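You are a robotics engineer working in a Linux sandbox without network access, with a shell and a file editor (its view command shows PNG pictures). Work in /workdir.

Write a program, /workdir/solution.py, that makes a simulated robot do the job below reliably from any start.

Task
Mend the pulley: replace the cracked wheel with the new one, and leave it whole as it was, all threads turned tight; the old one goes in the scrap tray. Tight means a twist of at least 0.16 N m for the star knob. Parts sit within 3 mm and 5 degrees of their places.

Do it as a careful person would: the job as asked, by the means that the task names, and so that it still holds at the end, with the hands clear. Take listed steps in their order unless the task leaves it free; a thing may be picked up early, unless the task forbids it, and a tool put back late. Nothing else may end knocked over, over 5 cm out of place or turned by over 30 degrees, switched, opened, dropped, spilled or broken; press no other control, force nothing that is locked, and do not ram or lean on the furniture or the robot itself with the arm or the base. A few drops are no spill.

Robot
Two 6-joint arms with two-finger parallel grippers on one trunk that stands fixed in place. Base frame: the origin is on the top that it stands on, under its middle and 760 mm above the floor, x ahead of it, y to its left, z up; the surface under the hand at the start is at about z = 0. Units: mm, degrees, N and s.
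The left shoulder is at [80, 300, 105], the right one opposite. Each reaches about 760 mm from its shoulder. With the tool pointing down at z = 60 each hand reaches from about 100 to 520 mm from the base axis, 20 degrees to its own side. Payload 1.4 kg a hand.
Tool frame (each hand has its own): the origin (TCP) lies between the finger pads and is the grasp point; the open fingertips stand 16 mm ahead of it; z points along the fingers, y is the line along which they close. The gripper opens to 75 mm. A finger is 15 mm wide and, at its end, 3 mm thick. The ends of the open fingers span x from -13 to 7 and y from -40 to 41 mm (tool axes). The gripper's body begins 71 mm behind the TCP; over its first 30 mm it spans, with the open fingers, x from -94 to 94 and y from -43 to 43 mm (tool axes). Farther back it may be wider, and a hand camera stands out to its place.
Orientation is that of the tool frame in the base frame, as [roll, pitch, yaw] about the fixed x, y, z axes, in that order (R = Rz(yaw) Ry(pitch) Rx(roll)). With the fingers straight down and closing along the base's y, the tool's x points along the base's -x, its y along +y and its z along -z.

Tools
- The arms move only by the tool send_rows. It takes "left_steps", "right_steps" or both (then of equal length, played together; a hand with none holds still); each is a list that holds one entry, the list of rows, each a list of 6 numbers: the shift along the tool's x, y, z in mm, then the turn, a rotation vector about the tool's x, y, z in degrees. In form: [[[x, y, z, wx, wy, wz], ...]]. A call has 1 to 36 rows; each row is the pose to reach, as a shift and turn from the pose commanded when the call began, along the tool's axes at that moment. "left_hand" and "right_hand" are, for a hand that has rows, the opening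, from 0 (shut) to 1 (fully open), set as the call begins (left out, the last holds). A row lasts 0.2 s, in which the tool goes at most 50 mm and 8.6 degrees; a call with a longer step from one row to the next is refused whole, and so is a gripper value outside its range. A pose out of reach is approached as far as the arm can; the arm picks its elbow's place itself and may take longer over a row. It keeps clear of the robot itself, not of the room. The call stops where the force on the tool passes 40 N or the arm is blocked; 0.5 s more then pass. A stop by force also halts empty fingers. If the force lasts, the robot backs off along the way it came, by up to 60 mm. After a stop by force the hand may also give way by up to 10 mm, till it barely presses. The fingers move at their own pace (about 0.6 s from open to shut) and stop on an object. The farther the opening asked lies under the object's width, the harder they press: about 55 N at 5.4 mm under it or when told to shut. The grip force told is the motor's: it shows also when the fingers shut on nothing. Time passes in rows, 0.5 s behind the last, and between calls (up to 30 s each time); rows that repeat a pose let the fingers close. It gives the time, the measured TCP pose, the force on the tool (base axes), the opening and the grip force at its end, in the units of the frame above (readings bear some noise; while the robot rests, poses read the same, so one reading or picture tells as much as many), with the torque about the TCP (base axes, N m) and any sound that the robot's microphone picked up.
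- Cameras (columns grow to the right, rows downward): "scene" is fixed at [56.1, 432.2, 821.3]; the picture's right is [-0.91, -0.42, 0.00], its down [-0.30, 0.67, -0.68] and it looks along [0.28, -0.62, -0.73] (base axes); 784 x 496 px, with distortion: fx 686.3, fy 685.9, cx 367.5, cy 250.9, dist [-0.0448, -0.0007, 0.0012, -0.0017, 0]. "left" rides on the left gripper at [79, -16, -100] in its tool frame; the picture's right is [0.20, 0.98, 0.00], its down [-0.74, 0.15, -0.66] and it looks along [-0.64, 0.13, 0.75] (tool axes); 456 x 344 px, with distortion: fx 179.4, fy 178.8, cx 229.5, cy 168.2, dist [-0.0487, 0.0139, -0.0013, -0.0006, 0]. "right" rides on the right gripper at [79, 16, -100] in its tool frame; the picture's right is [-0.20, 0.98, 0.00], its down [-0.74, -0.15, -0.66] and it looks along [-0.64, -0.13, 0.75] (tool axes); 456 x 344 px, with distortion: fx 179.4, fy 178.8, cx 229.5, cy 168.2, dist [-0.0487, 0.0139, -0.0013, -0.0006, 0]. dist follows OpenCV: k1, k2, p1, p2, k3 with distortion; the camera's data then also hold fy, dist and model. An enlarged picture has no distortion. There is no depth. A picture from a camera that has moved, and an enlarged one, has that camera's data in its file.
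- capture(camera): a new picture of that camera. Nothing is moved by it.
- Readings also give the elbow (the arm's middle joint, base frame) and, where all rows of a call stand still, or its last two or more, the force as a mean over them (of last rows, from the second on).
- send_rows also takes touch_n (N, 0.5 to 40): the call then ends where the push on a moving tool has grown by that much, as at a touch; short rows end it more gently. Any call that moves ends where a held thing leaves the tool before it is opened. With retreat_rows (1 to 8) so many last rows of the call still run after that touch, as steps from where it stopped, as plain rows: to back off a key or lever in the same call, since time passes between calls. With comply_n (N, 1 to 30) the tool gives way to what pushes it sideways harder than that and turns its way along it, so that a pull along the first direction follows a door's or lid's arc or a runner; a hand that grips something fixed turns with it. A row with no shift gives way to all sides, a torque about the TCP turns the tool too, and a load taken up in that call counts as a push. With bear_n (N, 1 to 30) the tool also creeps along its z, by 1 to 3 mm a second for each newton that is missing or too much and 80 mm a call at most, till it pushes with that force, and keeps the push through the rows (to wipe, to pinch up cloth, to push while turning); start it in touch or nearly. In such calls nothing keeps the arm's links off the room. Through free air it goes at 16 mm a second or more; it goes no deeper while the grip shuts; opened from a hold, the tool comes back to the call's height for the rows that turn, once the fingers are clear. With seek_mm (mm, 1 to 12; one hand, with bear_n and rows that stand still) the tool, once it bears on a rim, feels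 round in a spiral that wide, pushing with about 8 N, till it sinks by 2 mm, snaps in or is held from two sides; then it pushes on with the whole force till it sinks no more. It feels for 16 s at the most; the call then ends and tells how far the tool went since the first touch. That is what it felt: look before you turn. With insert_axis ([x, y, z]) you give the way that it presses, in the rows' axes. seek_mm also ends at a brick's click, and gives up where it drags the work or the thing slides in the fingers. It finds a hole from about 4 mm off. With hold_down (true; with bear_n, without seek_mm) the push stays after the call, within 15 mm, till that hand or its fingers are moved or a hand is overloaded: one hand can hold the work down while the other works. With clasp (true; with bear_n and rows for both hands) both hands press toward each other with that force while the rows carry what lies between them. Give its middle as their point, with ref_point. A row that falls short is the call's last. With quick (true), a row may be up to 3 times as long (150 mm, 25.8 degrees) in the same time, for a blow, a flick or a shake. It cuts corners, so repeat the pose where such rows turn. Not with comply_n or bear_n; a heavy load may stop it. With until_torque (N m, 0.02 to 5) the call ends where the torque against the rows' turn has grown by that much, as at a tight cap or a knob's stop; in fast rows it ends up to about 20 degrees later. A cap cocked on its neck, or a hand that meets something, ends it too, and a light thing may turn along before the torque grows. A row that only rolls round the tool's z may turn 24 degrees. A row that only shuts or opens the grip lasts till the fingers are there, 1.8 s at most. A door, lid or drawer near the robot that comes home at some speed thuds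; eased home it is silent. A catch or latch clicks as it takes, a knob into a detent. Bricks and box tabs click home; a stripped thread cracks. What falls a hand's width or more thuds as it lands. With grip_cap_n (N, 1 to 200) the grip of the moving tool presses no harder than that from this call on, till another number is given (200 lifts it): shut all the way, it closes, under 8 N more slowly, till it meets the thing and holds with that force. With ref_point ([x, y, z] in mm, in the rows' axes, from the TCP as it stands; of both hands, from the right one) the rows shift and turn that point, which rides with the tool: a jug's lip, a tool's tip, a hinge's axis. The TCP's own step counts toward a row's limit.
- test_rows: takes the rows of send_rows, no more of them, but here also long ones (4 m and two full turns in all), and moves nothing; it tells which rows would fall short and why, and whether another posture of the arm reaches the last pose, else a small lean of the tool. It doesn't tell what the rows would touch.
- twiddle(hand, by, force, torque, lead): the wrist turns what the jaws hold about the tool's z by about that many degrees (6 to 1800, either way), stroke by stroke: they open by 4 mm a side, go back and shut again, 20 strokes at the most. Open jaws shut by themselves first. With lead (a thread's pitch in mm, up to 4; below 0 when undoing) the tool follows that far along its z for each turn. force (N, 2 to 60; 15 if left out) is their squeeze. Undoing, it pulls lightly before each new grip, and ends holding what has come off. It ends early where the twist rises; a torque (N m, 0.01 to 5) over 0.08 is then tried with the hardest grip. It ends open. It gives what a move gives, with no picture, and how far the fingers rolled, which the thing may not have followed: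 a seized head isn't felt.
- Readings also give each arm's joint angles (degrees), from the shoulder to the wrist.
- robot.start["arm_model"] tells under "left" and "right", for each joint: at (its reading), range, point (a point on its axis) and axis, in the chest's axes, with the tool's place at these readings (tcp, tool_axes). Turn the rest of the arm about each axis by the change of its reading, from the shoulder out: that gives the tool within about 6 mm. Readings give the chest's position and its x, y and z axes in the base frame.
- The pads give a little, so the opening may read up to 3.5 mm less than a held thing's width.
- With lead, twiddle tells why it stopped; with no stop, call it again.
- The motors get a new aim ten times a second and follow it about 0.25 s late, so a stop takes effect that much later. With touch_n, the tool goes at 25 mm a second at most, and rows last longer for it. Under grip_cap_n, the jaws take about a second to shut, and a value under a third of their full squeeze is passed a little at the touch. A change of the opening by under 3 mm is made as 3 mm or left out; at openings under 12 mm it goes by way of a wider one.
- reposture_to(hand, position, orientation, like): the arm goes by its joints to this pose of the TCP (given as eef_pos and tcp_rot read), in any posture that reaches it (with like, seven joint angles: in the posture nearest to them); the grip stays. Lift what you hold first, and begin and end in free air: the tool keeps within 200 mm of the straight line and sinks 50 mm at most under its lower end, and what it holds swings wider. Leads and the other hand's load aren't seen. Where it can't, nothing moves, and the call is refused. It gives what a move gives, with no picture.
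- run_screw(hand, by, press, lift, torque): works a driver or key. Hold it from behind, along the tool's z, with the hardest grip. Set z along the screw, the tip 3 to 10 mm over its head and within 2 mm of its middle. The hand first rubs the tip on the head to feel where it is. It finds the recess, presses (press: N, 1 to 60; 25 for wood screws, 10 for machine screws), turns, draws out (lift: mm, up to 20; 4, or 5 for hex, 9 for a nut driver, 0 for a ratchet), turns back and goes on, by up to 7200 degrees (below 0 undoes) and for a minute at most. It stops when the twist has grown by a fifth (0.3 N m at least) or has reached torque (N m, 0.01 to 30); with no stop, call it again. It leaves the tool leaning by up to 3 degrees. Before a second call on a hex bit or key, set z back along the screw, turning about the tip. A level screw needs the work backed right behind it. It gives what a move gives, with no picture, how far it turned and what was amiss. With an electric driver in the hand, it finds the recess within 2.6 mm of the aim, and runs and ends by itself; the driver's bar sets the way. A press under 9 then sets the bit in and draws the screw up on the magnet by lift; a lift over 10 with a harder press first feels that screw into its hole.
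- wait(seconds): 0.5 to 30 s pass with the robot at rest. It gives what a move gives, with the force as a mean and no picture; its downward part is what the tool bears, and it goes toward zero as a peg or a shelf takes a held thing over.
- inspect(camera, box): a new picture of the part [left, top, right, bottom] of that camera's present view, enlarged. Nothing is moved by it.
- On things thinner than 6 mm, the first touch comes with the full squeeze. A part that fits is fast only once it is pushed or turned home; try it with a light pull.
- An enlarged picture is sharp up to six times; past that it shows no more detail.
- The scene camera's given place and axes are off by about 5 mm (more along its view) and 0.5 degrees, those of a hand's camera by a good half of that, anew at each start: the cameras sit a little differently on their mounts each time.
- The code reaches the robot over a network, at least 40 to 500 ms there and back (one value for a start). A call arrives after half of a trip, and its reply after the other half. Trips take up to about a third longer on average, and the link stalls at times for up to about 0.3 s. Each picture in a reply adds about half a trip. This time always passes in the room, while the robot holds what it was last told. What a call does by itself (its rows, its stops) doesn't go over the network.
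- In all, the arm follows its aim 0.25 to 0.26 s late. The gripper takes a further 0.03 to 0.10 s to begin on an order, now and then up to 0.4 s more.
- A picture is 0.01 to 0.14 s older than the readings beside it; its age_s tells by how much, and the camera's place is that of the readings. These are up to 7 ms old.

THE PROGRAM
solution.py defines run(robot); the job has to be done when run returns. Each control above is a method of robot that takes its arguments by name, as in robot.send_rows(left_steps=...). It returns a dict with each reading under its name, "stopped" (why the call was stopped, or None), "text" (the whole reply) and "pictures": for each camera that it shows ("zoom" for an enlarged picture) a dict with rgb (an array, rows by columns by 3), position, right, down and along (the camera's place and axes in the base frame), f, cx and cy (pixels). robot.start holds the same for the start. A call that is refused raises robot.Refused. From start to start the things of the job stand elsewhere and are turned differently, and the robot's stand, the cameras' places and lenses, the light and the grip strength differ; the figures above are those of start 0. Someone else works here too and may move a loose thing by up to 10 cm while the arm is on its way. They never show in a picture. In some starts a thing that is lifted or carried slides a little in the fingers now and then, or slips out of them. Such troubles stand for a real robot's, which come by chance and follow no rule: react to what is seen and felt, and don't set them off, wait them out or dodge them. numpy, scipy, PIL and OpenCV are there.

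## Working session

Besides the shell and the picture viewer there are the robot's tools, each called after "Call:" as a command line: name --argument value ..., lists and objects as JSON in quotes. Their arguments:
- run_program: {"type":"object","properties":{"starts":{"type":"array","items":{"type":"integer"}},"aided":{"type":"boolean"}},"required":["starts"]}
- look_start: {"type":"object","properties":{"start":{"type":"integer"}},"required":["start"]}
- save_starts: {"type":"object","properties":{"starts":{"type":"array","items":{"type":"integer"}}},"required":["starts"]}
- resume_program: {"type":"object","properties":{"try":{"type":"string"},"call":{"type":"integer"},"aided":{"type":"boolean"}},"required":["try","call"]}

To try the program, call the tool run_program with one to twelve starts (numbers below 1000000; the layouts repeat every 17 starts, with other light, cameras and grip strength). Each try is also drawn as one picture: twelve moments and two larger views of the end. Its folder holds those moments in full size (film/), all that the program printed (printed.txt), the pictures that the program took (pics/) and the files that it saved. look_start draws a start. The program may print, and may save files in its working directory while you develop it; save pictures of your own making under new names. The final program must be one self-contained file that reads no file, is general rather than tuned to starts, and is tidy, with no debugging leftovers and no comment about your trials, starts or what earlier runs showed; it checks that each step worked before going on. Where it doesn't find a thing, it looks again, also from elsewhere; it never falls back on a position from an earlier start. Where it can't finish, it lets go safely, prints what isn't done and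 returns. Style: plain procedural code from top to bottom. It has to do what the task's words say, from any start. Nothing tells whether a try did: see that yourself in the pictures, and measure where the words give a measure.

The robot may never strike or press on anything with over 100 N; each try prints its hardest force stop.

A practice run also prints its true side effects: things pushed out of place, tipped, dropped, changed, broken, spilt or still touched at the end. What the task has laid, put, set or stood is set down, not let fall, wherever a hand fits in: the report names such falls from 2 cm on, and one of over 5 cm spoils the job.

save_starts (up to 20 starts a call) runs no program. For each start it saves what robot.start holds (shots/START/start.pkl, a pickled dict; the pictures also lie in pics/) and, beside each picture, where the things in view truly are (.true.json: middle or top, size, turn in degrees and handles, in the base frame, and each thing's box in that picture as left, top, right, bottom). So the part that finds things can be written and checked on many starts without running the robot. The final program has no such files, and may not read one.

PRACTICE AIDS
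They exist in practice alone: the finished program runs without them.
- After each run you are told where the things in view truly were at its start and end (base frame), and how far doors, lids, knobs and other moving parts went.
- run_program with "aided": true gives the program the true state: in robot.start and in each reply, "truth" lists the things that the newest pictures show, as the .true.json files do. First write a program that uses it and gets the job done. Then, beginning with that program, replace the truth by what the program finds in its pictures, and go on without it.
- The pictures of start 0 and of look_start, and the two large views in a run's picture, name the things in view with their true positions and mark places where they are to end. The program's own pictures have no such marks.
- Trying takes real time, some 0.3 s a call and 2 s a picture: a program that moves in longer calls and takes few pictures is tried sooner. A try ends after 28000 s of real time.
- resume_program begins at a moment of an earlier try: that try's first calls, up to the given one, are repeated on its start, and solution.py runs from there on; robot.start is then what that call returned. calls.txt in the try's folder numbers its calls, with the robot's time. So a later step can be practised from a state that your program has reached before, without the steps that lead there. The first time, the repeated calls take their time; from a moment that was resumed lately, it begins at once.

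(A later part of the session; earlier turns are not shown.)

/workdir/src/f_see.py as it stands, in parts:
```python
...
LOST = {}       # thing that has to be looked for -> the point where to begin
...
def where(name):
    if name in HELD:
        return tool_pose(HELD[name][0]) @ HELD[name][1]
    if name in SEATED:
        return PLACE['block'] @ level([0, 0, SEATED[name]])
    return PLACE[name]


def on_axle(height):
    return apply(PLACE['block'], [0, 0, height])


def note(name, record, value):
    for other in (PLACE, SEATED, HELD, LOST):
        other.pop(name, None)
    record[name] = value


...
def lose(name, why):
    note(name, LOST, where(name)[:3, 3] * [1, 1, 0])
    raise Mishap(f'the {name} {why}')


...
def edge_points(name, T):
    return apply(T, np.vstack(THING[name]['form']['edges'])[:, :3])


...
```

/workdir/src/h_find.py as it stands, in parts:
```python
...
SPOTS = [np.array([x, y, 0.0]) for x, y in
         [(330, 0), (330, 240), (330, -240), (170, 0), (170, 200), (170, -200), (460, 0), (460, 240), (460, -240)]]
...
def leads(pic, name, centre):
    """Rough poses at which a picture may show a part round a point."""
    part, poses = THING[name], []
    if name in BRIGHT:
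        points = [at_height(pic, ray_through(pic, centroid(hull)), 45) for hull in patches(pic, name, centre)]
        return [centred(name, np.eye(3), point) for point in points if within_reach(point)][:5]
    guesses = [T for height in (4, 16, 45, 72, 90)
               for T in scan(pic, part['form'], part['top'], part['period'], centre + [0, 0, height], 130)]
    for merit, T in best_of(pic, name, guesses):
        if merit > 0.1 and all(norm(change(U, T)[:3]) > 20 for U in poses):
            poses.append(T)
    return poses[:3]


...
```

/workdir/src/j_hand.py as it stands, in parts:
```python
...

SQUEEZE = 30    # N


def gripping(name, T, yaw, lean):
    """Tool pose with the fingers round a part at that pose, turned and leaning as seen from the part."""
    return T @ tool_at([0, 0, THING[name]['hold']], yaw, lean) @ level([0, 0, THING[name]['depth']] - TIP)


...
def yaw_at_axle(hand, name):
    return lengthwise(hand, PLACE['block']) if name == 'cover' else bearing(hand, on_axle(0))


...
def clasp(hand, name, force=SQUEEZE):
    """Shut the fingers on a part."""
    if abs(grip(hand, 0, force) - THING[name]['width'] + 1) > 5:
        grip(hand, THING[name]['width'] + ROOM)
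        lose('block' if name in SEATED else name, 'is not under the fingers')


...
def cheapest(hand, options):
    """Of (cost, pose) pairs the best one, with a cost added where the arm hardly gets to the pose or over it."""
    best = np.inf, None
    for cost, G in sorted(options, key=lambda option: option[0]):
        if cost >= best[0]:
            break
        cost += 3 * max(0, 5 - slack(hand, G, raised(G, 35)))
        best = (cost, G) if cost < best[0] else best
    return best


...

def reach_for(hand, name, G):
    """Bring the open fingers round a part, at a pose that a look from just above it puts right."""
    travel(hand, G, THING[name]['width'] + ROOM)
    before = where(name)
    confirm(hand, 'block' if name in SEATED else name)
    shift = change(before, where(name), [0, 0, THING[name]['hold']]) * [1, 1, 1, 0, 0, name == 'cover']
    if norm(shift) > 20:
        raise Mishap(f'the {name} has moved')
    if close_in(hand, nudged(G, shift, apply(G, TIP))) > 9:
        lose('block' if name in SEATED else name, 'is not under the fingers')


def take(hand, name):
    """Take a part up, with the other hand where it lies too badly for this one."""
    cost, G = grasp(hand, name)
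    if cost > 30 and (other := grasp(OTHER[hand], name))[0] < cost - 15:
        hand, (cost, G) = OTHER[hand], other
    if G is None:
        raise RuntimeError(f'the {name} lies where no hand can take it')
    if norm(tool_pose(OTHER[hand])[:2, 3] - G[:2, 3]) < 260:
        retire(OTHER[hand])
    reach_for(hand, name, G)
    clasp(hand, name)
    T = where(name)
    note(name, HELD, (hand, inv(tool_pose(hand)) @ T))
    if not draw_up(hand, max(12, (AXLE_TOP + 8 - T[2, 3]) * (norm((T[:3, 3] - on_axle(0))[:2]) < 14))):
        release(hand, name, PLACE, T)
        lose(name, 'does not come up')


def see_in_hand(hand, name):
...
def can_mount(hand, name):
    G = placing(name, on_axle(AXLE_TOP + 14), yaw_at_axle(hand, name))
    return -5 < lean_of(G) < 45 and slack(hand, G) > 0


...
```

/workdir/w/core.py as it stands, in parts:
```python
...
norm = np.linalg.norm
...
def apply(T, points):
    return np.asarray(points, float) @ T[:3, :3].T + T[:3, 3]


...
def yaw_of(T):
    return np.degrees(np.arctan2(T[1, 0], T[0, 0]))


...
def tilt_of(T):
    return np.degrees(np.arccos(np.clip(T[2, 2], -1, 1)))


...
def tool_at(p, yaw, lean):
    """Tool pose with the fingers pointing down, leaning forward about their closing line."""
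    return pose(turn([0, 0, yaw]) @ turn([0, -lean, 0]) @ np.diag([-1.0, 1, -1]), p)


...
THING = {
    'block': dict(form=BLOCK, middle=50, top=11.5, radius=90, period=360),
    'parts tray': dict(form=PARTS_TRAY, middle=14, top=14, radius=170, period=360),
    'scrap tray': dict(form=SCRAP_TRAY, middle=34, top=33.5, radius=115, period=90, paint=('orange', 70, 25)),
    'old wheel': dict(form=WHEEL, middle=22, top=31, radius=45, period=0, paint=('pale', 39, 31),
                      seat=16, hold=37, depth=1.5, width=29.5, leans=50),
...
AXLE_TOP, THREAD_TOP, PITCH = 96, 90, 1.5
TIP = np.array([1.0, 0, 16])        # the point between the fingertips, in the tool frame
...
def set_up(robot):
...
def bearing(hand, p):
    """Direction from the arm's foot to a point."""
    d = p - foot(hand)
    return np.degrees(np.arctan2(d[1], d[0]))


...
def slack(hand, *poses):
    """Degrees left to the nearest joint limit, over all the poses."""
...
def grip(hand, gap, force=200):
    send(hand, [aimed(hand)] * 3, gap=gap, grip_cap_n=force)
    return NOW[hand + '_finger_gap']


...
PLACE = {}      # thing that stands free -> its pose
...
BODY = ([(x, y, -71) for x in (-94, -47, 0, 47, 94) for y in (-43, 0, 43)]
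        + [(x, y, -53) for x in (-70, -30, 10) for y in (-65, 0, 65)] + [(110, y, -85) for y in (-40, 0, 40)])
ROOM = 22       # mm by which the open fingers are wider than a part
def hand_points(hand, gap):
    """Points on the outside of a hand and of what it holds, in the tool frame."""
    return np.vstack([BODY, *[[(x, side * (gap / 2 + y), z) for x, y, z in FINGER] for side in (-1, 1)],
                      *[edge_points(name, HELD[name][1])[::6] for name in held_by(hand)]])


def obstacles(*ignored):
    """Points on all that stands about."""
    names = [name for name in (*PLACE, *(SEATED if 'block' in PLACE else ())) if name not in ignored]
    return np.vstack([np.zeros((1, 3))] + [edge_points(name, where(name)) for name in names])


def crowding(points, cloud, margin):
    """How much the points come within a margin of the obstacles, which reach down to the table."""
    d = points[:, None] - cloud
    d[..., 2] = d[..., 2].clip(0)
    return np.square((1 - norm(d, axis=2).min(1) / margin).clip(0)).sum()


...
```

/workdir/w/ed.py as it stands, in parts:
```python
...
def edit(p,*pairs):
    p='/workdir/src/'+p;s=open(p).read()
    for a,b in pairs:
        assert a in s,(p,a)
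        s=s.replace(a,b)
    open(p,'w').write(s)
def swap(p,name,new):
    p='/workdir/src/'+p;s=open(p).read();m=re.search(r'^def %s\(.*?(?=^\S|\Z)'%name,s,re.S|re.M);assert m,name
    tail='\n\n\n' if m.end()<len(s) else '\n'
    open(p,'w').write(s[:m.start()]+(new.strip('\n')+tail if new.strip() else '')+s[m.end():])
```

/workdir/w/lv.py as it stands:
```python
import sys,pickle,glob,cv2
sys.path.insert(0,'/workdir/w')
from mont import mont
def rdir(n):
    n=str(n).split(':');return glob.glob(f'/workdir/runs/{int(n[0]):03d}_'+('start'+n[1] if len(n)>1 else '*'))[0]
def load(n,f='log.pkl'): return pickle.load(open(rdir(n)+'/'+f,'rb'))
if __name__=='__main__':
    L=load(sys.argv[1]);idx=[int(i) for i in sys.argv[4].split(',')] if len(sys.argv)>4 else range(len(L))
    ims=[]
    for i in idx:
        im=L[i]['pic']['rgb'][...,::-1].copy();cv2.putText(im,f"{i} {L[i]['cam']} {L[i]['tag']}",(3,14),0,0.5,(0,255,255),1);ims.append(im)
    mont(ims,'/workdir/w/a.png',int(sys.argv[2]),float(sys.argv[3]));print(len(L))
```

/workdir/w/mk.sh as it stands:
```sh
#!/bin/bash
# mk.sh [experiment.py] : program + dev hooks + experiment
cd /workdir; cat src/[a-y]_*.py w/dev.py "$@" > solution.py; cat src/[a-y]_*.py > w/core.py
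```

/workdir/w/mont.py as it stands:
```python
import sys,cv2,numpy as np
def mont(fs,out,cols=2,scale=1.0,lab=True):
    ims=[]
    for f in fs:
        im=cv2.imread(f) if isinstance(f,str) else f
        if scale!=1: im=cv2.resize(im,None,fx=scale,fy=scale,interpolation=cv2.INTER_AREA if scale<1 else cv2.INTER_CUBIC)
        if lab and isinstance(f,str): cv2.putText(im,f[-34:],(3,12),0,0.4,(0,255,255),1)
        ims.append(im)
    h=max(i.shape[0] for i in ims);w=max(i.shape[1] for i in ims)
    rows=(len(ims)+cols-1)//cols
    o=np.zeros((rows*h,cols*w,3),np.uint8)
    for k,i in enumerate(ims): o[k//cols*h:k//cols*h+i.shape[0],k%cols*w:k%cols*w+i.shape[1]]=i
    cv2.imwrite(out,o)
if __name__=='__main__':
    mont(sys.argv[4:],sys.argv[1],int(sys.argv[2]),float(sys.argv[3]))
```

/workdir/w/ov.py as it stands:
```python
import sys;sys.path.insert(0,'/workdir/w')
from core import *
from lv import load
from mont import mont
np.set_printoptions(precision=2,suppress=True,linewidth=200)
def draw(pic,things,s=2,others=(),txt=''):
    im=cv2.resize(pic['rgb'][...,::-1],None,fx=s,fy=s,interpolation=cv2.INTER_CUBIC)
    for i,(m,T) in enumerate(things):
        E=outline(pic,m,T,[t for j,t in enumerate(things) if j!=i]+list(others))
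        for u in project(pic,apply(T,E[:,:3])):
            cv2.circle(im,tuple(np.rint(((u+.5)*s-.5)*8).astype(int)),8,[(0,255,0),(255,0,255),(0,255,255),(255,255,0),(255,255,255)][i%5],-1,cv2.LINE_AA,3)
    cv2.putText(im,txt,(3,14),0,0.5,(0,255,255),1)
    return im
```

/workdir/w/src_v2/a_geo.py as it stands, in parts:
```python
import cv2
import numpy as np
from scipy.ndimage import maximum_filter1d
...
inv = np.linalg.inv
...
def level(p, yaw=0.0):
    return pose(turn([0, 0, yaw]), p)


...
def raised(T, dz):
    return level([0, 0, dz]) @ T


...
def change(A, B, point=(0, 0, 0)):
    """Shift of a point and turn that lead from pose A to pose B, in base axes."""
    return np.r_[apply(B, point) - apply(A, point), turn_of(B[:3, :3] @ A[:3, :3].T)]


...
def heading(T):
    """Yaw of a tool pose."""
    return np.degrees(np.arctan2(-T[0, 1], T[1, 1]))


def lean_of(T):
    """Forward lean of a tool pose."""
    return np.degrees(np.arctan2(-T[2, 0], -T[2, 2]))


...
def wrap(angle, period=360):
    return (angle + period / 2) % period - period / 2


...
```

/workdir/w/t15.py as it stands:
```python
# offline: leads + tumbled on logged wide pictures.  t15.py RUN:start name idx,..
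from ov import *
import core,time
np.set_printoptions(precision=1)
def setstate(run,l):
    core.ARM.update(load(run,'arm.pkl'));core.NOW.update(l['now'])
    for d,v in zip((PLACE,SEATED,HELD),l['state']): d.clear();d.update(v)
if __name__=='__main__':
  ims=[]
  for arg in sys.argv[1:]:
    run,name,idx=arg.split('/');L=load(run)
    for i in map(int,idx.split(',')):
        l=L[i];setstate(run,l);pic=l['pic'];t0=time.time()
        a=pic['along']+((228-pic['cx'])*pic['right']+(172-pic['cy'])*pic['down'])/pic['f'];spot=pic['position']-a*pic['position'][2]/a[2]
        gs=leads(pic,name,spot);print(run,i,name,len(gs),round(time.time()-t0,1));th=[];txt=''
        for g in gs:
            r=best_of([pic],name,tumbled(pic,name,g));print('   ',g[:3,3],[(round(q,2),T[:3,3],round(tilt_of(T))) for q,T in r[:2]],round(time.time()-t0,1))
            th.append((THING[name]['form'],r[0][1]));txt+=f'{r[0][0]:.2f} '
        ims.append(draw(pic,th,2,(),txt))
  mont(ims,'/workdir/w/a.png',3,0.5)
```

```bash
cd /workdir/w; cat > t20.py <<'E'
import re,pickle
from core import *
class R: start=pickle.load(open('/workdir/shots/0/start.pkl','rb'))
set_up(R)
np.set_printoptions(precision=0,suppress=True,linewidth=200)
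for l in open('/workdir/runs/018_start0/printed.txt'):
    yaw,lean,z,az,n=map(int,l.split()[:5])
    m=re.search(r"row (\d+): the arm would meet the robot's body; short by (\S+) mm",l)
    if not m: continue
    u=np.array([np.cos(np.radians(az)),np.sin(np.radians(az)),0])
    r=260-8*(int(m.group(1))-n-1)+float(m.group(2))
    T=tool_at(u*r+[0,0,z],yaw,lean)
    P=apply(T,hand_points('left',75));d=norm(P[:,:2],axis=1);i=d.argmin()
    ax=apply(T,[[0,0,-k] for k in range(-16,260,8)]);e=norm(ax[:,:2],axis=1)
    print(yaw,lean,z,az,'r',r,'nearest',d[i].round(),P[i],'axis',e.min().round(),ax[e.argmin()])
E
python3 t20.py
```

```text
-90 20 20 10 r 105.0 nearest 39.0 [38.  8. 80.] axis 104.0 [103.  13.   5.]
-90 20 20 45 r 211.0 nearest 132.0 [ 84. 102.  94.] axis 207.0 [149. 144.   5.]
-90 20 20 80 r 324.0 nearest 255.0 [ 13. 255. 119.] axis 319.0 [ 56. 314.   5.]
-75 20 45 10 r 98.0 nearest 38.0 [ 36. -10. 105.] axis 98.0 [94. 25. 68.]
-75 20 45 45 r 258.0 nearest 178.0 [132. 120. 119.] axis 255.0 [184. 177.  30.]
-75 20 45 80 r 339.0 nearest 263.0 [ 34. 261. 144.] axis 334.0 [ 60. 329.  30.]
-60 20 20 10 r 109.0 nearest 39.0 [37. 10. 66.] axis 102.0 [ 88.  52. 125.]
-60 20 20 45 r 308.0 nearest 235.0 [185. 144.  94.] axis 307.0 [221. 213.   5.]
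-60 20 20 80 r 306.0 nearest 229.0 [ 21. 228.  94.] axis 302.0 [ 56. 297.   5.]
-100 0 20 10 r 113.0 nearest 42.0 [42.  1. 73.] axis 113.0 [111.  20.   4.]
-100 0 20 45 r 145.0 nearest 47.0 [44. 17. 91.] axis 145.0 [103. 103.   4.]
-100 0 20 80 r 321.0 nearest 227.0 [ 39. 224.  91.] axis 321.0 [ 56. 316.   4.]
-110 -20 20 10 r 131.0 nearest 52.0 [ 39. -34.  46.] axis 113.0 [107. -39. 200.]
-110 -20 20 45 r 179.0 nearest 59.0 [48. 35. 55.] axis 106.0 [ 97.  44. 261.]
-110 -20 20 80 r 317.0 nearest 200.0 [ 57. 192.  55.] axis 231.0 [ 25. 230. 261.]
-125 -38 30 10 r 165.0 nearest 59.0 [59. -6. 29.] axis 117.0 [ 95. -68. 181.]
-125 -38 30 45 r 186.0 nearest 66.0 [29. 60. 28.] axis 41.0 [ 41.   2. 232.]
-125 -38 30 80 r 321.0 nearest 196.0 [ 23. 195.  28.] axis 190.0 [-35. 187. 232.]
-90 -40 30 45 r 164.0 nearest 58.0 [51. 28. 26.] axis 116.0 [116.  -2. 171.]
-90 -40 30 80 r 317.0 nearest 195.0 [ 12. 195.  24.] axis 158.0 [ 55. 148. 226.]
-60 -40 30 45 r 111.0 nearest 42.0 [35. 23. 77.] axis 107.0 [94. 52. 67.]
-60 -40 30 80 r 311.0 nearest 198.0 [ 76. 183.  24.] axis 213.0 [136. 164. 226.]
-150 20 20 10 r 105.0 nearest 35.0 [ 26.  23. 119.] axis 100.0 [99. 15.  5.]
-150 20 20 45 r 88.0 nearest 29.0 [ 28.  -7. 119.] axis 83.0 [57. 59.  5.]
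-150 20 20 80 r 293.0 nearest 213.0 [ 42. 208.  94.] axis 290.0 [ 46. 286.   5.]
-30 20 20 10 r 92.0 nearest 16.0 [10. 13. 71.] axis 59.0 [ 29.  52. 215.]
-30 20 20 45 r 304.0 nearest 234.0 [159. 172.  66.] axis 294.0 [146. 255. 238.]
-30 20 20 80 r 314.0 nearest 238.0 [ 63. 229.  94.] axis 312.0 [ 59. 306.   5.]
0 20 20 10 r 167.0 nearest 34.0 [ 32. -11.  62.] axis 82.0 [ 77.  29. 261.]
0 20 20 45 r 96.0 nearest 25.0 [-1. 25. 71.] axis 68.0 [ -1.  68. 208.]
0 20 20 80 r 288.0 nearest 220.0 [ 22. 219.  66.] axis 284.0 [  1. 284. 155.]
-90 45 20 10 r 101.0 nearest 35.0 [ 34.   6. 107.] axis 100.0 [99.  6.  9.]
-90 45 20 45 r 226.0 nearest 176.0 [ 95. 148. 107.] axis 218.0 [160. 148.   9.]
-90 45 20 80 r 333.0 nearest 312.0 [ 15. 312. 137.] axis 322.0 [ 58. 317.   9.]
-90 20 120 10 r 63.0 nearest 3.0 [ -3.   1. 180.] axis 62.0 [ 62.   5. 105.]
-90 20 120 45 r 68.0 nearest 17.0 [  5. -16. 219.] axis 64.0 [ 48.  43. 105.]
-90 20 120 80 r 281.0 nearest 213.0 [  6. 213. 219.] axis 276.0 [ 49. 271. 105.]
-90 20 170 10 r 41.0 nearest 4.0 [ -1.  -4. 157.] axis 40.0 [ 40.   2. 155.]
-90 20 170 45 r 47.0 nearest 17.0 [-10.  13. 253.] axis 43.0 [ 33.  28. 155.]
-60 20 170 10 r 44.0 nearest 9.0 [ -1.  -9. 167.] axis 41.0 [ 35.  22. 215.]
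-60 20 170 45 r 45.0 nearest 2.0 [  1.   1. 157.] axis 44.0 [ 35.  27. 155.]
-110 20 170 10 r 40.0 nearest 8.0 [ -8.   3. 253.] axis 38.0 [ 38.   2. 155.]
-110 20 170 45 r 67.0 nearest 15.0 [-15.   2. 269.] axis 62.0 [ 46.  42. 155.]
```

```bash
cd /workdir; cp -r src w/src_v3; cat w/ed.py; cat w/t16.py; cat w/t18.py; grep -n "LOST" src/*.py
```

```text
import re
def edit(p,*pairs):
    p='/workdir/src/'+p;s=open(p).read()
    for a,b in pairs:
        assert a in s,(p,a)
        s=s.replace(a,b)
    open(p,'w').write(s)
def swap(p,name,new):
    p='/workdir/src/'+p;s=open(p).read();m=re.search(r'^def %s\(.*?(?=^\S|\Z)'%name,s,re.S|re.M);assert m,name
    tail='\n\n\n' if m.end()<len(s) else '\n'
    open(p,'w').write(s[:m.start()]+(new.strip('\n')+tail if new.strip() else '')+s[m.end():])
# offline: single-view part poses on logged close-ups.  t16.py cols scale RUN:start/name/idx,..
from ov import *
import core,time
from t15 import setstate
np.set_printoptions(precision=0)
ims=[]
for arg in sys.argv[3:]:
    run,name,idx=arg.split('/');L=load(run)
    for i in map(int,idx.split(',')):
        l=L[i];setstate(run,l);pic=l['pic'];t0=time.time()
        g=l['fits'][0][1] if name not in BRIGHT else level(at_height(pic,ray_through(pic,(228,172)),30))
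        r=best_of(pic,name,[g]+tumbled(pic,name,g))
        o=[(q,T) for q,T in r if abs(T[:3,2]@r[0][1][:3,2])<0.94 or name=='knob' and T[:3,2]@r[0][1][:3,2]<0]
        print(run,i,name,*[f'{q:.2f} L{likeness(pic,name,T):.2f} {middle_of(name,T)} t{tilt_of(T):.0f}' for q,T in r[:1]+o[:1]],round(time.time()-t0,1))
        im=draw(pic,[(THING[name]['form'],T) for q,T in r[:1]],2)
        if name in BRIGHT: cv2.polylines(im,[(h*2).astype(np.int32) for h in patches(pic,name,g[:3,3])],True,(255,0,0),2)
        cv2.putText(im,f"{run} {i} {r[0][0] if r else 0:.2f}",(3,24),0,0.9,(0,255,255),2);ims.append(im)
mont(ims,'/workdir/w/a.png',int(sys.argv[1]),float(sys.argv[2]))
# offline: righting plans
from ov import *
import core,pickle,json,glob,time
np.set_printoptions(precision=0)
class R: pass
def untool(T):
    y,l,s=Rotation.from_matrix(T[:3,:3]@np.diag([-1.,1,-1])).as_euler('ZYX',degrees=True)
    return np.r_[T[:3,3],y,-l,s]
worst={}
def move(hand,*poses,**k):
    s=min(slack(hand,T) for T in poses);worst['s']=min(worst.get('s',99),s);ARM[hand]['command']=poses[-1]
core.move=move;core.aimed=lambda h:ARM[h]['command'];core.tool_pose=lambda h:ARM[h]['command'];core.take_up_sag=lambda h:None
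def lying(n,x,y,z,az,tilt):
    T=centred(n,turn([0,0,az])@turn([0,tilt,0]),np.array([x,y,0.]));return raised(T,z-edge_points(n,T)[:,2].min())
for s,n,x,y,az,tilt in eval(sys.argv[1]):
    s%=17
    st=pickle.load(open(f'/workdir/shots/{s}/start.pkl','rb'));r=R();r.start=st;set_up(r)
    tr={t['name']:t for f in glob.glob(f'/workdir/shots/{s}/pics/*.true.json') for t in json.load(open(f))['things'] if 'centre' in t}
    for d in(PLACE,SEATED,HELD,LOST): d.clear()
    for m,tn in(('block','pulley cover'),('parts tray','left pulley parts tray'),('scrap tray',)*2,('new wheel',)*2):
        g=tr[tn];PLACE[m]=level(g['centre'][:2]+[4*(m=='new wheel')],g['yaw'])
    SEATED.update({'old wheel':16,'spacer':60,'cover':72,'knob':81});note(n,PLACE,lying(n,x,y,0,az,tilt));print(s,n,x,y,az,tilt)
    for k in range(5):
        h='left';worst.clear();c,G=grasp(h,n)
        if c>30 and (o:=grasp('right',n))[0]<c-15: h,(c,G)='right',o
        if G is None: print('   none');break
        station(h,lookout(h,PLACE[n][:3,3]));travel(h,G,60);ARM[h]['command']=G;note(n,HELD,(h,inv(G)@where(n)));s1=worst.pop('s')
        U=resting_pose(h,n,'parts tray' if h=='left' else None);travel(h,raised(U,20));move(h,U);T=where(n);t=tilt_of(T)
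        print(f"   {h} c{c:.0f} {untool(G)} body {apply(G,BODY)[:,2].min():.0f} s{s1:.0f} -> {untool(U)} body {apply(U,BODY)[:,2].min():.0f} s{worst['s']:.0f} tilt {t:.0f}")
        note(n,PLACE,T);travel(h,aimed(h))
        if t<10 and h=='left': break
        t=(180 if t>113 else 90 if t>83 else 58 if t>32 else 0) if n=='knob' else 0 if t<60 else 90
        m=middle_of(n,T);note(n,PLACE,lying(n,m[0],m[1],4*(h=='left'),np.degrees(np.arctan2(T[1,2],T[0,2])),t))
src/f_see.py:8:LOST = {}       # thing that has to be looked for -> the point where to begin
src/f_see.py:25:    for other in (PLACE, SEATED, HELD, LOST):
src/f_see.py:36:    note(name, LOST, where(name)[:3, 3] * [1, 1, 0])
src/g_way.py:33:    ground = 95 if LOST else 4
src/h_find.py:220:    start = LOST[name]
src/y_job.py:37:            note(name, LOST, np.array([350.0, y, 0]))
src/y_job.py:55:            for name in sorted(LOST, key=lambda name: name != 'block'):
src/y_job.py:96:    LOST['block'] = guesses[0][:3, 3] * [1, 1, 0] if guesses else SPOTS[0]
```

```bash
cd /workdir/w; cat > e1.py <<'E'
from ed import *
edit('f_see.py',("LOST = {}       # thing that has to be looked for -> the point where to begin","LOST = {}       # thing that has to be looked for -> its pose when last known"),
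 ("note(name, LOST, where(name)[:3, 3] * [1, 1, 0])","note(name, LOST, where(name))"))
edit('h_find.py',("    start = LOST[name]\n","    start = LOST[name][:3, 3] * [1, 1, 0]\n"),
 ("    return poses[:3]\n","    return poses[:3] + [LOST[name]] * int(norm((LOST[name][:3, 3] - centre)[:2]) < 130)\n"))
edit('y_job.py',("note(name, LOST, np.array([350.0, y, 0]))","note(name, LOST, level([350, y, 0]))"),
 ("LOST['block'] = guesses[0][:3, 3] * [1, 1, 0] if guesses else SPOTS[0]","LOST['block'] = guesses[0] if guesses else level(SPOTS[0])"))
edit('j_hand.py',("SQUEEZE = 30    # N\n","SQUEEZE = 30    # N\nMAST = np.array([[0, 0, 400]])\nMISSED = []     # grasps that have failed since the last one that worked\n"),
 ("    if abs(grip(hand, 0, force) - THING[name]['width'] + 1) > 5:\n","    if not -6 < grip(hand, 0, force) - THING[name]['width'] < (4 if name == 'knob' else 0.8):\n"),
 ('"""Shut the fingers on a part."""','"""Shut the fingers on a part, and on nothing else."""'),
 ('''with a cost added where the arm hardly gets to the pose or over it."""''','''with a cost added where the arm hardly gets to the pose or over it."""'''),
 ("        cost += 3 * max(0, 5 - slack(hand, G, raised(G, 35)))\n","        cost += 3 * max(0, 5 - slack(hand, G, raised(G, 35))) + 40 * crowding(apply(G, BODY), MAST, 90)\n"),
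 ("    reach_for(hand, name, G)\n    clasp(hand, name)\n","    MISSED.append(G)\n    reach_for(hand, name, G)\n    clasp(hand, name)\n"),
 ("        lose(name, 'does not come up')\n","        lose(name, 'does not come up')\n    MISSED.clear()\n"),
 ("    return -5 < lean_of(G) < 45 and slack(hand, G) > 0\n","    return -5 < lean_of(G) < 45 and norm(change(G, level(on_axle(0)))[:2]) < 20 and slack(hand, G) > 0\n"))
swap('j_hand.py','grasp','''
def pinched(G, width, cloud):
    """How many points of the obstacles the fingers would close on, along with a part of that width."""
    x, y, z = apply(inv(G), cloud).T
    return np.sum((np.abs(x + 1) < 11) & (np.abs(np.abs(y) - width / 2 - 4) < 8) & (np.abs(z + 20) < 35))


def grasp(hand, name):
    """The cost and pose of a hand's best grasp on a part: best is one that can also hold it over the axle."""
    part, T = THING[name], where(name)
    points, cloud, options = hand_points(hand, part['width'] + ROOM), obstacles(name), []
    floor = min(6, edge_points(name, T)[:, 2].min() + 0.5)
    ways = list(product(range(-50, 51, 25), (0, 180)) if name == 'cover' else product([0], range(0, 360, 15)))
    for lean in range(-part['leans'], part['leans'] + 1, 5):
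        over = gripping(name, level(on_axle(AXLE_TOP + 22)), yaw_at_axle(hand, name), lean)
        awkward = abs(lean - 20) / 10 + np.clip(6 - slack(hand, over), 0, 6) + max(0, abs(lean) - 145)
        for along, yaw in ways:
            G = gripping(name, T @ level([along, 0, 0]), yaw, lean)
            G = raised(G, max(0, floor - apply(G, TIP)[2] + 7 * abs(G[2, 0])))
            if G[2, 2] < -0.55 and apply(G, BODY)[:, 2].min() > 10:
                askew = 15 * abs(G[2, 1]) + abs(wrap(heading(G) - bearing(hand, G[:3, 3]))) / 60 + abs(along) / 3
                tight = 10 * crowding(apply(G, points), cloud, 10) + min(40, 8 * pinched(G, part['width'], cloud))
                missed = sum(max(0, 15 - norm(change(G, U)) / 2) for U in MISSED)
                options.append((awkward + askew + tight + missed, G))
    return cheapest(hand, options)
''')
edit('a_geo.py',("import cv2\n","from itertools import product\n\nimport cv2\n"))
E
python3 e1.py; cd ..; w/mk.sh; cat w/t15.py | head -30; cat w/t14.py
```

```text
# offline: leads + tumbled on logged wide pictures.  t15.py RUN:start name idx,..
from ov import *
import core,time
np.set_printoptions(precision=1)
def setstate(run,l):
    core.ARM.update(load(run,'arm.pkl'));core.NOW.update(l['now'])
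    for d,v in zip((PLACE,SEATED,HELD),l['state']): d.clear();d.update(v)
if __name__=='__main__':
  ims=[]
  for arg in sys.argv[1:]:
    run,name,idx=arg.split('/');L=load(run)
    for i in map(int,idx.split(',')):
        l=L[i];setstate(run,l);pic=l['pic'];t0=time.time()
        a=pic['along']+((228-pic['cx'])*pic['right']+(172-pic['cy'])*pic['down'])/pic['f'];spot=pic['position']-a*pic['position'][2]/a[2]
        gs=leads(pic,name,spot);print(run,i,name,len(gs),round(time.time()-t0,1));th=[];txt=''
        for g in gs:
            r=best_of([pic],name,tumbled(pic,name,g));print('   ',g[:3,3],[(round(q,2),T[:3,3],round(tilt_of(T))) for q,T in r[:2]],round(time.time()-t0,1))
            th.append((THING[name]['form'],r[0][1]));txt+=f'{r[0][0]:.2f} '
        ims.append(draw(pic,th,2,(),txt))
  mont(ims,'/workdir/w/a.png',3,0.5)
# offline: planning for all layouts
from ov import *
import core,pickle,json,glob,time
np.set_printoptions(precision=0)
class R: pass
def untool(T):
    y,l,s=Rotation.from_matrix(T[:3,:3]@np.diag([-1.,1,-1])).as_euler('ZYX',degrees=True)
    return np.r_[T[:3,3],y,-l,s]
worst={}
def move(hand,*poses,**k):
    s=min(slack(hand,T) for T in poses);worst['s']=min(worst.get('s',99),s);ARM[hand]['command']=poses[-1]
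core.move=move;core.aimed=lambda h:ARM[h]['command'];core.tool_pose=lambda h:ARM[h]['command'];core.take_up_sag=lambda h:None
for s in range(17):
    st=pickle.load(open(f'/workdir/shots/{s}/start.pkl','rb'));r=R();r.start=st;set_up(r)
    tr={t['name']:t for f in glob.glob(f'/workdir/shots/{s}/pics/*.true.json') for t in json.load(open(f))['things'] if 'centre' in t}
    for d in(PLACE,SEATED,HELD,LOST): d.clear()
    for n,tn in(('block','pulley cover'),('parts tray','left pulley parts tray'),('scrap tray',)*2,('new wheel',)*2):
        g=tr[tn];PLACE[n]=level(g['centre'][:2]+[4*(n=='new wheel')],g['yaw'])
    SEATED.update({'old wheel':16,'spacer':60,'cover':72,'knob':81})
    out=[f'{s} {stance("left")}'];t0=time.time()
    for _,f,*a in STEPS:
        if f is not bring: continue
        h,n,goal=a;worst.clear()
        if goal!='block': retire(OTHER[h])
        c,G=grasp(h,n)
        if n=='knob' and n in SEATED: l,sw=stance(h);G=round_knob(h,sw,l)
        travel(h,G,60);ARM[h]['command']=G
        note(n,HELD,(h,inv(G)@where(n)))
        if goal!='block':
            move(h,raised(G,AXLE_TOP+8-where(n)[2,3]));U=resting_pose(h,n,goal);travel(h,raised(U,20));move(h,U);note(n,PLACE,where(n));x=(inv(PLACE[goal])@PLACE[n])[:2,3]
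        else:
            assert can_mount(h,n),(s,n)
            way=bearing('right',on_axle(0));station('right',tool_at(on_axle(0)+turn([0,0,way])@[-150,0,190],way,40))
            travel(h,placing(n,on_axle(110),yaw_at_axle(h,n)));move(h,over_axle(n,THING[n]['seat']));note(n,SEATED,THING[n]['seat']);x=''
        travel(h,aimed(h))
        out.append(f"{n[:3]} c{c:.0f} y{wrap(heading(G)-bearing(h,G[:3,3])):.0f} l{untool(G)[4]:.0f} s{worst['s']:.0f}{x}")
    print(' | '.join(out),round(time.time()-t0,1))
```

```bash
cd /workdir/w; python3 - <<'E'
from ed import *
edit('j_hand.py',("norm(change(G, level(on_axle(0)))[:2]) < 20","norm((G[:3, 3] - on_axle(0))[:2]) < 20"))
E
./mk.sh; cat > t21.py <<'E'
# offline: grasp plans at logged states, with repeated misses.  t21.py RUN:start/name/idx
from ov import *
import core,time
from t15 import setstate
np.set_printoptions(precision=0)
def untool(T):
    y,l,s=Rotation.from_matrix(T[:3,:3]@np.diag([-1.,1,-1])).as_euler('ZYX',degrees=True)
    return np.r_[T[:3,3],y,-l,s]
for arg in sys.argv[1:]:
    run,name,i=arg.split('/');l=load(run)[int(i)];setstate(run,l);MISSED.clear()
    print(run,name,where(name)[:3,3],round(yaw_of(where(name))),round(tilt_of(where(name))))
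    for k in range(3):
        t0=time.time();h='left';c,G=grasp(h,name)
        if c>30 and (o:=grasp('right',name))[0]<c-15: h,(c,G)='right',o
        cl=obstacles(name);w=THING[name]['width']
        print(f"   {h} {c:.1f} {untool(G)} crowd {10*crowding(apply(G,hand_points(h,w+ROOM)),cl,10):.1f} pinch {pinched(G,w,cl)} mast {40*crowding(apply(G,BODY),MAST,90):.1f} along {(inv(where(name))@G)[0,3]:.0f}",round(time.time()-t0,1))
        MISSED.append(G)
E
python3 t21.py 017:119/spacer/53 017:122/spacer/82 017:116/cover/64 017:121/cover/59 017:121/cover/63 017:125/knob/37
```

```text
017:119 spacer [365.  33.   6.] -3 1
   left 7.2 [365.  38.  24. -93.  29.   1.] crowd 5.2 pinch 0 mast 0.0 along 0 3.2
   left 8.9 [365.  33.  25.  -3.   5.   1.] crowd 0.5 pinch 0 mast 0.0 along -0 3.1
   left 12.2 [365.  33.  25. -33.   5.   1.] crowd 4.3 pinch 0 mast 0.0 along -0 3.1
017:122 spacer [302. 148.   5.] 155 1
   left 5.3 [301. 152.  25. -85.  20.   0.] crowd 4.3 pinch 0 mast 0.0 along 2 1.6
   left 8.6 [302. 147.  25.  80.  11.  -0.] crowd 5.7 pinch 0 mast 0.0 along -0 1.6
   left 9.5 [ 303.  156.   23. -100.   39.    0.] crowd 4.0 pinch 0 mast 0.0 along 2 1.7
017:116 cover [64. 79. -4.] 107 3
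   left 15.9 [ 56. 107.  12. -71.  36.  -3.] crowd 0.0 pinch 0 mast 5.0 along 29 1.0
   left 21.7 [ 49. 131.  12. -71.  36.  -3.] crowd 0.0 pinch 0 mast 0.0 along 54 1.3
   left 24.5 [ 63.  83.  12. -71.  36.  -3.] crowd 0.0 pinch 0 mast 19.5 along 4 1.3
017:121 cover [249.  49.   8.] 68 23
   left 25.6 [ 255.   77.   19. -125.   28.   26.] crowd 9.4 pinch 0 mast 0.0 along 29 0.6
   left 30.3 [254.  75.  20.  68.  -1. -23.] crowd 9.0 pinch 0 mast 0.0 along 26 1.4
   left 33.3 [ 254.   74.   20. -114.    5.   23.] crowd 14.2 pinch 0 mast 0.0 along 25 1.4
017:121 cover [254.  47.   6.] 70 39
   left 26.1 [ 256.   76.   16. -126.   18.   41.] crowd 6.8 pinch 0 mast 0.0 along 28 0.4
   left 30.7 [ 264.   99.   17. -123.   14.   40.] crowd 0.9 pinch 0 mast 0.0 along 52 1.0
   left 34.4 [ 255.   73.   17. -113.    2.   39.] crowd 9.3 pinch 0 mast 0.0 along 25 0.7
017:125 knob [145. 103.  30.] 167 179
   left 20.2 [148. 105.  21.  32. -36.   1.] crowd 0.0 pinch 0 mast 0.0 along -2 1.8
   left 20.8 [147. 107.  22.  63. -35.   1.] crowd 0.0 pinch 0 mast 0.0 along -1 1.8
   left 22.4 [141. 104.  21. 167. -39.   0.] crowd 0.8 pinch 0 mast 1.4 along 4 1.8
```

```bash
cd /workdir/w; cat > t22.py <<'E'
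from ov import *
from t15 import setstate
np.set_printoptions(precision=1)
for run,i in (('017:119',53),('017:122',82)):
    l=load(run)[i];setstate(run,l)
    print(PLACE['parts tray'][:3,3],yaw_of(PLACE['parts tray']),tilt_of(PLACE['parts tray']),(inv(PLACE['parts tray'])@PLACE['spacer'])[:3,3],(inv(PLACE['parts tray'])@l['fits'][0][1])[:3,3])
E
python3 t22.py; grep -n "parts tray" ../runs/017_start119/trace.txt | grep fit | cut -c1-150;  grep -n "parts tray" ../runs/017_start122/trace.txt | grep fit | cut -c1-150; python3 - <<'E'
import json,glob
for s in (119%17,122%17):
    for f in glob.glob(f'/workdir/shots/{s}/pics/*scene*.true.json'):
        print([(t['centre'],t['yaw']) for t in json.load(open(f))['things'] if t['name']=='left pulley parts tray'])
E
```

```text
[318.8 154.9  -3.2] -99.37064583292477 0.639050897350685 [112.7  65.7  10.6] [113.8  66.8   2.5]
[281.  230.9  -2. ] -90.4173218145775 0.6249844526901557 [82.5 21.5  8.4] [81.3 21.8  5.2]
85:  48  107.5   fit #21 left parts tray 0.80 [317.8 156.9 -5.5 80.2 0.8] d [ 5.1 -3.2 -5.5 0.6 0.5 0.2]
86:  48  107.5   fit #21 left parts tray 0.84 [312.6 157.5 -4.1 -99.2 1.6] d [ 2.4 -2.9 -4.1 1.5 -0.5 1.7]
87:  48  107.5   fit #21 left parts tray 0.82 [319.1 156.5 -4.3 80.3 1.4] d [-19.2 2.1 -4.3 0.6 1.3 0.3]
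88:  48  107.5   fit #21 left parts tray 0.85 [312.6 157.5 -4.1 -99.2 1.6] d [-28.9 2.8 -4.1 1.5 -0.5 -0.4]
89:  48  107.5   fit #21 left parts tray 0.44 [395.5 143.8 -7.1 80.4 0.5] d [ 8.5 -1.9 -7.1 -0.1 0.5 0.4]
92:  50  111.5   fit #22 left parts tray 0.88 [313.9 156.8 -3.4 -99.2 1.4] d [ 1.3 -0.7 0.7 -0.2 -0. -0.1]
279: 161  399.3   fit #34 left parts tray 0.78 [320.6 153.3 -4.4 -98.6 1.3] d [ 6.5 -3.3 -0.9 -0.7 -0.7 0.6]
317: 184  447.5   fit #40 left parts tray 0.85 [318.4 154.2 -3.5 -99.7 0.9] d [-1.8 0.8 0.9 0.2 1.6 -1.1]
368: 219  499.1   fit #44 left parts tray 0.77 [318.8 154.9 -3.2 -99.4 0.6] d [ 0.3 0.7 0.2 -0.2 -0.3 0.3]
464: 282  620.7   fit #54 left parts tray 0.15 [325.9 119.5 -1.5 -88.8 1.2] d [ 7.2 -35.5 1.7 0.6 -0.2 10.5]
469: 284  625.9   fit #55 left parts tray 0.38 [438.9 242.7 6.8 65. 1.2] d [-8.8 -0.7 6.8 0.1 -1.2 -4.5]
470: 284  625.9   fit #55 left parts tray 0.39 [373.7 54.3 8.5 63.8 6.5] d [ 8. -5.3 8.5 -3.7 -5.4 -1.5]
471: 284  625.9   fit #55 left parts tray 0.41 [428.3 246.8 8. 64.6 2.7] d [ 6.1 -7.7 8. -1.4 -2.4 -4.9]
472: 284  625.9   fit #55 left parts tray 0.40 [361.7 64. 2. 62.9 12.4] d [ 20. -5. 1.7 -12.4 -0.7 -1.8]
473: 284  625.9   fit #55 left parts tray 0.30 [443.6 181.9 1. 60.4 3.5] d [-0.4 -2.3 0.9 3.1 1.6 3.6]
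478: 287  636.3   fit #56 right parts tray 0.46 [177.2 299.5 -8.6 154.9 4.2] d [-12.8 17. -8.6 -4.2 0.7 -1.1]
479: 287  636.3   fit #56 right parts tray 0.53 [ 419.8 275. 0.6 -125.6 2.2] d [10. -8.9 0.6 1.8 1.3 11.2]
480: 287  636.3   fit #56 right parts tray 0.33 [181.4 292.6 13.3 -34.4 11.4] d [-11.4 10. 13. -2.5 -11.1 -9. ]
481: 287  636.3   fit #56 right parts tray 0.29 [435.4 249.4 1.1 -61.3 5.1] d [ -5.4 7. 1.1 -4.5 2.5 -13.2]
482: 287  636.3   fit #56 right parts tray 0.53 [457.9 253.2 16.2 118.1 12.7] d [ 13. 6. 15.9 -9.1 9. -12.7]
485: 289  641.0   fit #57 right parts tray 0.44 [ 431.3 260.9 9.1 -126.2 4.7] d [ 12. -12.9 8.4 -4.8 1.9 -0.6]
488: 291  644.2   fit #58 right parts tray 0.32 [175.1 307.5 -8.7 147. 8.3] d [-3.6 8.5 -0.2 -1.9 -6.8 -7.8]
493: 294  652.3   fit #59 left parts tray 0.39 [468.1 361.6 12.8 82.9 7.4] d [ 7.8 -4.8 12.7 2.7 -6.9 -1.5]
494: 294  652.3   fit #59 left parts tray 0.34 [386.1 171.9 2.3 83.6 2.7] d [ 2.3 -1.9 2.3 -2. 1.9 -0.7]
495: 294  652.3   fit #59 left parts tray 0.33 [483.6 286.2 11.7 85.5 9. ] d [23.1 1.7 11.5 -4.5 -7.8 -4.8]
496: 294  652.3   fit #59 left parts tray 0.50 [476.2 160.3 12.3 82.1 8.6] d [ 15.5 -10.9 12.1 -1.2 -8.5 4.2]
497: 294  652.3   fit #59 left parts tray 0.35 [425.8 366.9 10.6 82.7 9.4] d [ 7.9 -2.3 10.4 2.5 -9.1 -1.8]
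500: 296  658.3   fit #60 left parts tray 0.24 [495.5 146.2 23. 90.8 11. ] d [ 18.7 -14.4 10.7 -0.1 -2.5 8.7]
505: 299  665.7   fit #61 right parts tray 0.54 [ 372.3 -113.4 0.6 -101.7 8.7] d [-18.8 5.6 0.4 -7. -5.2 -13. ]
506: 299  665.7   fit #61 right parts tray 0.48 [ 370.6 -114.5 3.9 -99.4 6.8] d [-6. -1.7 3.8 -5.4 -4. -6.7]
507: 299  665.7   fit #61 right parts tray 0.28 [435.8 -73.1 8.3 164.5 3.8] d [-3.2 -0.8 8.2 -3.3 -1.8 -1.9]
508: 299  665.7   fit #61 right parts tray 0.33 [423.5 -67.9 10.6 -11.9 7. ] d [-15.2 5.2 10.5 -7. -0.6 0.4]
509: 299  665.7   fit #61 right parts tray 0.34 [ 371.9 -114.4 3.6 80.2 7. ] d [-21.8 -4.3 3.5 -5.8 -3.9 -8. ]
512: 301  670.8   fit #62 right parts tray 0.49 [ 367.5 -115.1 -11.6 -106.1 16.1] d [ -6.1 -0.5 -12.6 -4.6 -6.2 -3.4]
513: 302  670.8   fit #63 right parts tray 0.44 [ 371. -115.4 -4.9 -103.6 11.6] d [-0.2 0.1 -9. -3.8 -3. -3.7]
518: 305  677.8   fit #64 left parts tray 0.39 [232.1 73.8 8.5 50.7 2.2] d [-6.7 2.8 8.5 -2. -1. 0.2]
519: 305  677.8   fit #64 left parts tray 0.27 [276.3 46.3 -8.9 46.6 4.8] d [ 5.9 -26.2 -8.9 4.4 -2. 2.4]
520: 305  677.8   fit #64 left parts tray 0.30 [286.9 64.6 2.8 61.1 1.8] d [-8.5 -7.1 2.8 0.8 1.6 -4.2]
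521: 305  677.8   fit #64 left parts tray 0.30 [262. 69.6 8.2 45.6 2.2] d [-36.6 -8. 8.2 2.2 -0.1 14. ]
522: 305  677.8   fit #64 left parts tray 0.31 [306.6 271.7 1.2 52.1 7.7] d [ 8.7 -4.4 1.1 7.2 2.7 1.8]
525: 307  683.9   fit #65 left parts tray 0.56 [604.9 190.8 -1.9 91.8 0.4] d [16.5 -0.6 -1.9 -0.2 0.3 5.5]
526: 307  683.9   fit #65 left parts tray 0.52 [606.8 189.2 -7.4 -92.7 0.5] d [18.2 -5. -7.4 -0.2 -0.4 -0.2]
527: 307  683.9   fit #65 left parts tray 0.62 [577.7 193. -1.2 90.2 3.2] d [ 8.4 1.3 -1.3 1. -3. 1.7]
528: 307  683.9   fit #65 left parts tray 0.63 [576.4 193.1 -0.5 90.2 3.1] d [49.9 -1.5 -0.6 1.3 -2.9 1.7]
529: 307  683.9   fit #65 left parts tray 0.51 [585.7 328.3 0.8 84.4 3.3] d [ 4.9 2.4 0.8 0.8 -3.2 0.1]
532: 309  688.1   fit #66 left parts tray 0.35 [627.1 175.7 -16.3 89.2 4.6] d [ 50.8 -18. -15.8 2.5 0.3 -1. ]
533: 310  688.1   fit #67 left parts tray 0.31 [631.1 177.7 -13.6 87.6 3. ] d [ 53.9 -15.8 -12.4 1.9 2.2 -2.5]
534: 311  688.1   fit #68 left parts tray 0.38 [641.7 178.8 -11.6 86.2 3.2] d [ 37.2 -12.7 -9.7 2.7 1.8 -5.6]
539: 314  696.8   fit #69 right parts tray 0.47 [ 581.3 -107.7 -4.5 82.3 0.6] d [-1.4 3.7 -4.5 0.1 0.5 -2. ]
540: 314  696.8   fit #69 right parts tray 0.44 [ 564.5 -125.5 10.9 90.5 4.3] d [-5.9 0. 10.9 0.9 4.2 -2.2]
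541: 314  696.8   fit #69 right parts tray 0.59 [598.9 79.6 25.1 135. 13.6] d [12.8 0.3 24.7 8.9 10.3 0.3]
542: 314  696.8   fit #69 right parts tray 0.37 [426.6 -73.1 11.1 168.5 7.9] d [-16.3 3.1 10.9 -7.9 -0.7 -10.7]
543: 314  696.8   fit #69 right parts tray 0.44 [ 566.8 -105.8 -2.7 82.4 3.1] d [-3.9 -8.9 -2.8 1. 3. 8.7]
546: 316  702.3   fit #70 right parts tray 0.39 [ 584.9 -108.1 -1.8 86.6 3.2] d [ 4.1 0.1 2.7 -1.9 2.1 4.3]
549: 318  706.9   fit #71 right parts tray 0.30 [124.3 158.5 -3.9 179.1 5.7] d [ 1.4 30.2 -4. -1.1 5.6 0.2]
550: 318  706.9   fit #71 right parts tray 0.32 [ 40.3 150.7 2.1 169.2 12. ] d [-12.5 22.8 1.8 -2.2 -11.8 -5.6]
551: 318  706.9   fit #71 right parts tray 0.29 [ 70.8 154.8 -17.8 -173.4 3.2] d [ -4.7 26.9 -17.8 -3.1 0.9 -0.9]
552: 318  706.9   fit #71 right parts tray 0.38 [ 80.2 -42.6 0.4 -89.7 6.4] d [ 7.2 -7. 0.4 6.3 -0.6 2.8]
553: 318  706.9   fit #71 right parts tray 0.17 [265.3 5.2 -6.8 -2.3 10.1] d [ 3.1 12.4 -7. 6.1 8.1 3.4]
556: 320  712.9   fit #72 right parts tray 0.36 [ 295.6 -267.8 -11.3 75.1 3.9] d [ 2.9 4.6 -11.3 -3.9 0.6 -5. ]
557: 320  712.9   fit #72 right parts tray 0.38 [ 308. -272.1 -6. -103.3 5.9] d [16.3 0.2 -6.1 -3.7 4.7 -2.5]
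558: 320  712.9   fit #72 right parts tray 0.34 [ 305.5 -216.9 10.1 -12.8 7.5] d [14.7 1.8 10. -6.8 -3.2 -0.6]
559: 320  712.9   fit #72 right parts tray 0.35 [ 232.1 -162.3 1.6 171.9 11. ] d [ 7.6 -5.1 1.3 0.2 11. 3.5]
560: 320  712.9   fit #72 right parts tray 0.32 [ 298.4 -171.5 4.7 -26.2 12.2] d [ 5.5 0.7 4.4 -4.4 11.5 -13. ]
563: 322  718.3   fit #73 right parts tray 0.52 [ 391.6 -248.4 -0.2 -11.7 2.2] d [ 1.1 -2.9 -0.2 1.2 -1.8 0.8]
564: 322  718.3   fit #73 right parts tray 0.54 [ 387.1 -245.4 4.3 167.7 0.9] d [-3. 0.1 4.3 0.7 -0.5 -0.8]
565: 322  718.3   fit #73 right parts tray 0.46 [ 348.8 -364. 13.8 -11.7 2.6] d [-14.9 -4.3 13.8 1.3 2.2 0.8]
566: 322  718.3   fit #73 right parts tray 0.52 [ 360.8 -366.9 11.4 170.1 6.1] d [ 0.6 -7.7 11.3 3.4 5.1 3.6]
567: 322  718.3   fit #73 right parts tray 0.61 [ 458.5 -320.4 -15.9 77.4 3.6] d [ 16.3 4.9 -16. 2. -3. -0.6]
570: 324  724.0   fit #74 right parts tray 0.40 [ 392.8 -251.1 -4.6 167.2 0.8] d [ 5.6 -5.6 -9. -0.6 -0.3 -0.5]
571: 325  724.0   fit #75 right parts tray 0.47 [ 401.1 -246.3 6.4 -9. 7.6] d [ 8.4 3.5 6.6 -5.8 -4.3 2.3]
574: 327  727.1   fit #76 right parts tray 0.52 [ 362.9 -367.6 10. 170.8 8.2] d [ 2.6 -0.9 -1.5 0.9 1.9 0.6]
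577: 329  730.2   fit #77 right parts tray 0.58 [ 348. -357.5 5.9 -13.2 3.7] d [-9.7 3.1 5.9 -2.6 -2.6 -0.8]
578: 329  730.2   fit #77 right parts tray 0.42 [ 360.5 -359. 0.8 168.2 1.8] d [ 3.7 1.3 0.8 -1.1 1.4 -0.3]
579: 329  730.2   fit #77 right parts tray 0.61 [ 553.7 -348.9 0.5 175.4 3. ] d [-2.8 -0.7 0.5 1.2 2.7 -1.5]
580: 329  730.2   fit #77 right parts tray 0.58 [ 545. -304.4 11.4 170.1 5.7] d [-11. 25.1 11.4 -4. 4.1 -6.6]
581: 329  730.2   fit #77 right parts tray 0.38 [ 375.4 -242.4 6.9 168.4 0.6] d [-4.5 3.4 6.9 -0.2 0.6 -0.1]
584: 331  734.7   fit #78 right parts tray 0.44 [ 546.9 -340.3 5.4 172.8 5.4] d [-6.2 9.1 4.9 -2.1 2.7 -2.5]
585: 332  734.7   fit #79 right parts tray 0.46 [ 534.5 -299.8 19.4 168.2 9.2] d [-9.7 4.9 7.8 -1.4 3.3 -1.7]
588: 334  738.6   fit #80 right parts tray 0.41 [ 348.5 -362.2 13.5 -11.1 2.9] d [ 1.8 -5.5 7.5 3.5 5.4 2.1]
83:  47  102.8   fit #21 left parts tray 0.78 [279.6 231.7 -4.6 89.2 0.8] d [ 4. -2.8 -4.6 0.8 0.3 0.8]
84:  47  102.8   fit #21 left parts tray 0.89 [280.2 231.9 -4.9 -90.8 0.4] d [ 4.5 0.4 -4.9 0.3 0.3 -0.4]
85:  47  102.8   fit #21 left parts tray 0.75 [290.1 231.3 -4.5 90.1 4.1] d [-4.7 -0.4 -4.5 1.4 3.8 1.7]
86:  47  102.8   fit #21 left parts tray 0.45 [378.8 227.7 -1.8 -91.1 6.7] d [17.6 -5.3 -1.9 6.6 1.2 -0.6]
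87:  47  102.8   fit #21 left parts tray 0.63 [355.1 222.4 2.8 86.6 14.2] d [ -5.7 -12.4 2.4 13.9 2.7 -1.4]
90:  49  107.1   fit #22 left parts tray 0.92 [276.4 231.1 -3.2 -90.7 1.3] d [-3.9 -1. 1.7 1. -0.5 0.1]
271: 155  388.3   fit #34 left parts tray 0.93 [281.2 230.2 -3.3 -90.8 0.7] d [ 5. -0.8 -0.1 -0.9 0.7 -0.1]
358: 212  483.3   fit #42 left parts tray 0.86 [281.7 230.3 -2.7 -91. 0.9] d [ 0.6 0.1 0.6 -0. 0.3 -0.2]
444: 272  581.8   fit #52 left parts tray 0.95 [281. 230.9 -2. -90.4 0.6] d [-1. 0.5 0.6 0.3 -0.9 0.6]
[([325.0, 158.0, 8.0], -100.0)]
[([278.0, 232.0, 8.0], -91.0)]
```

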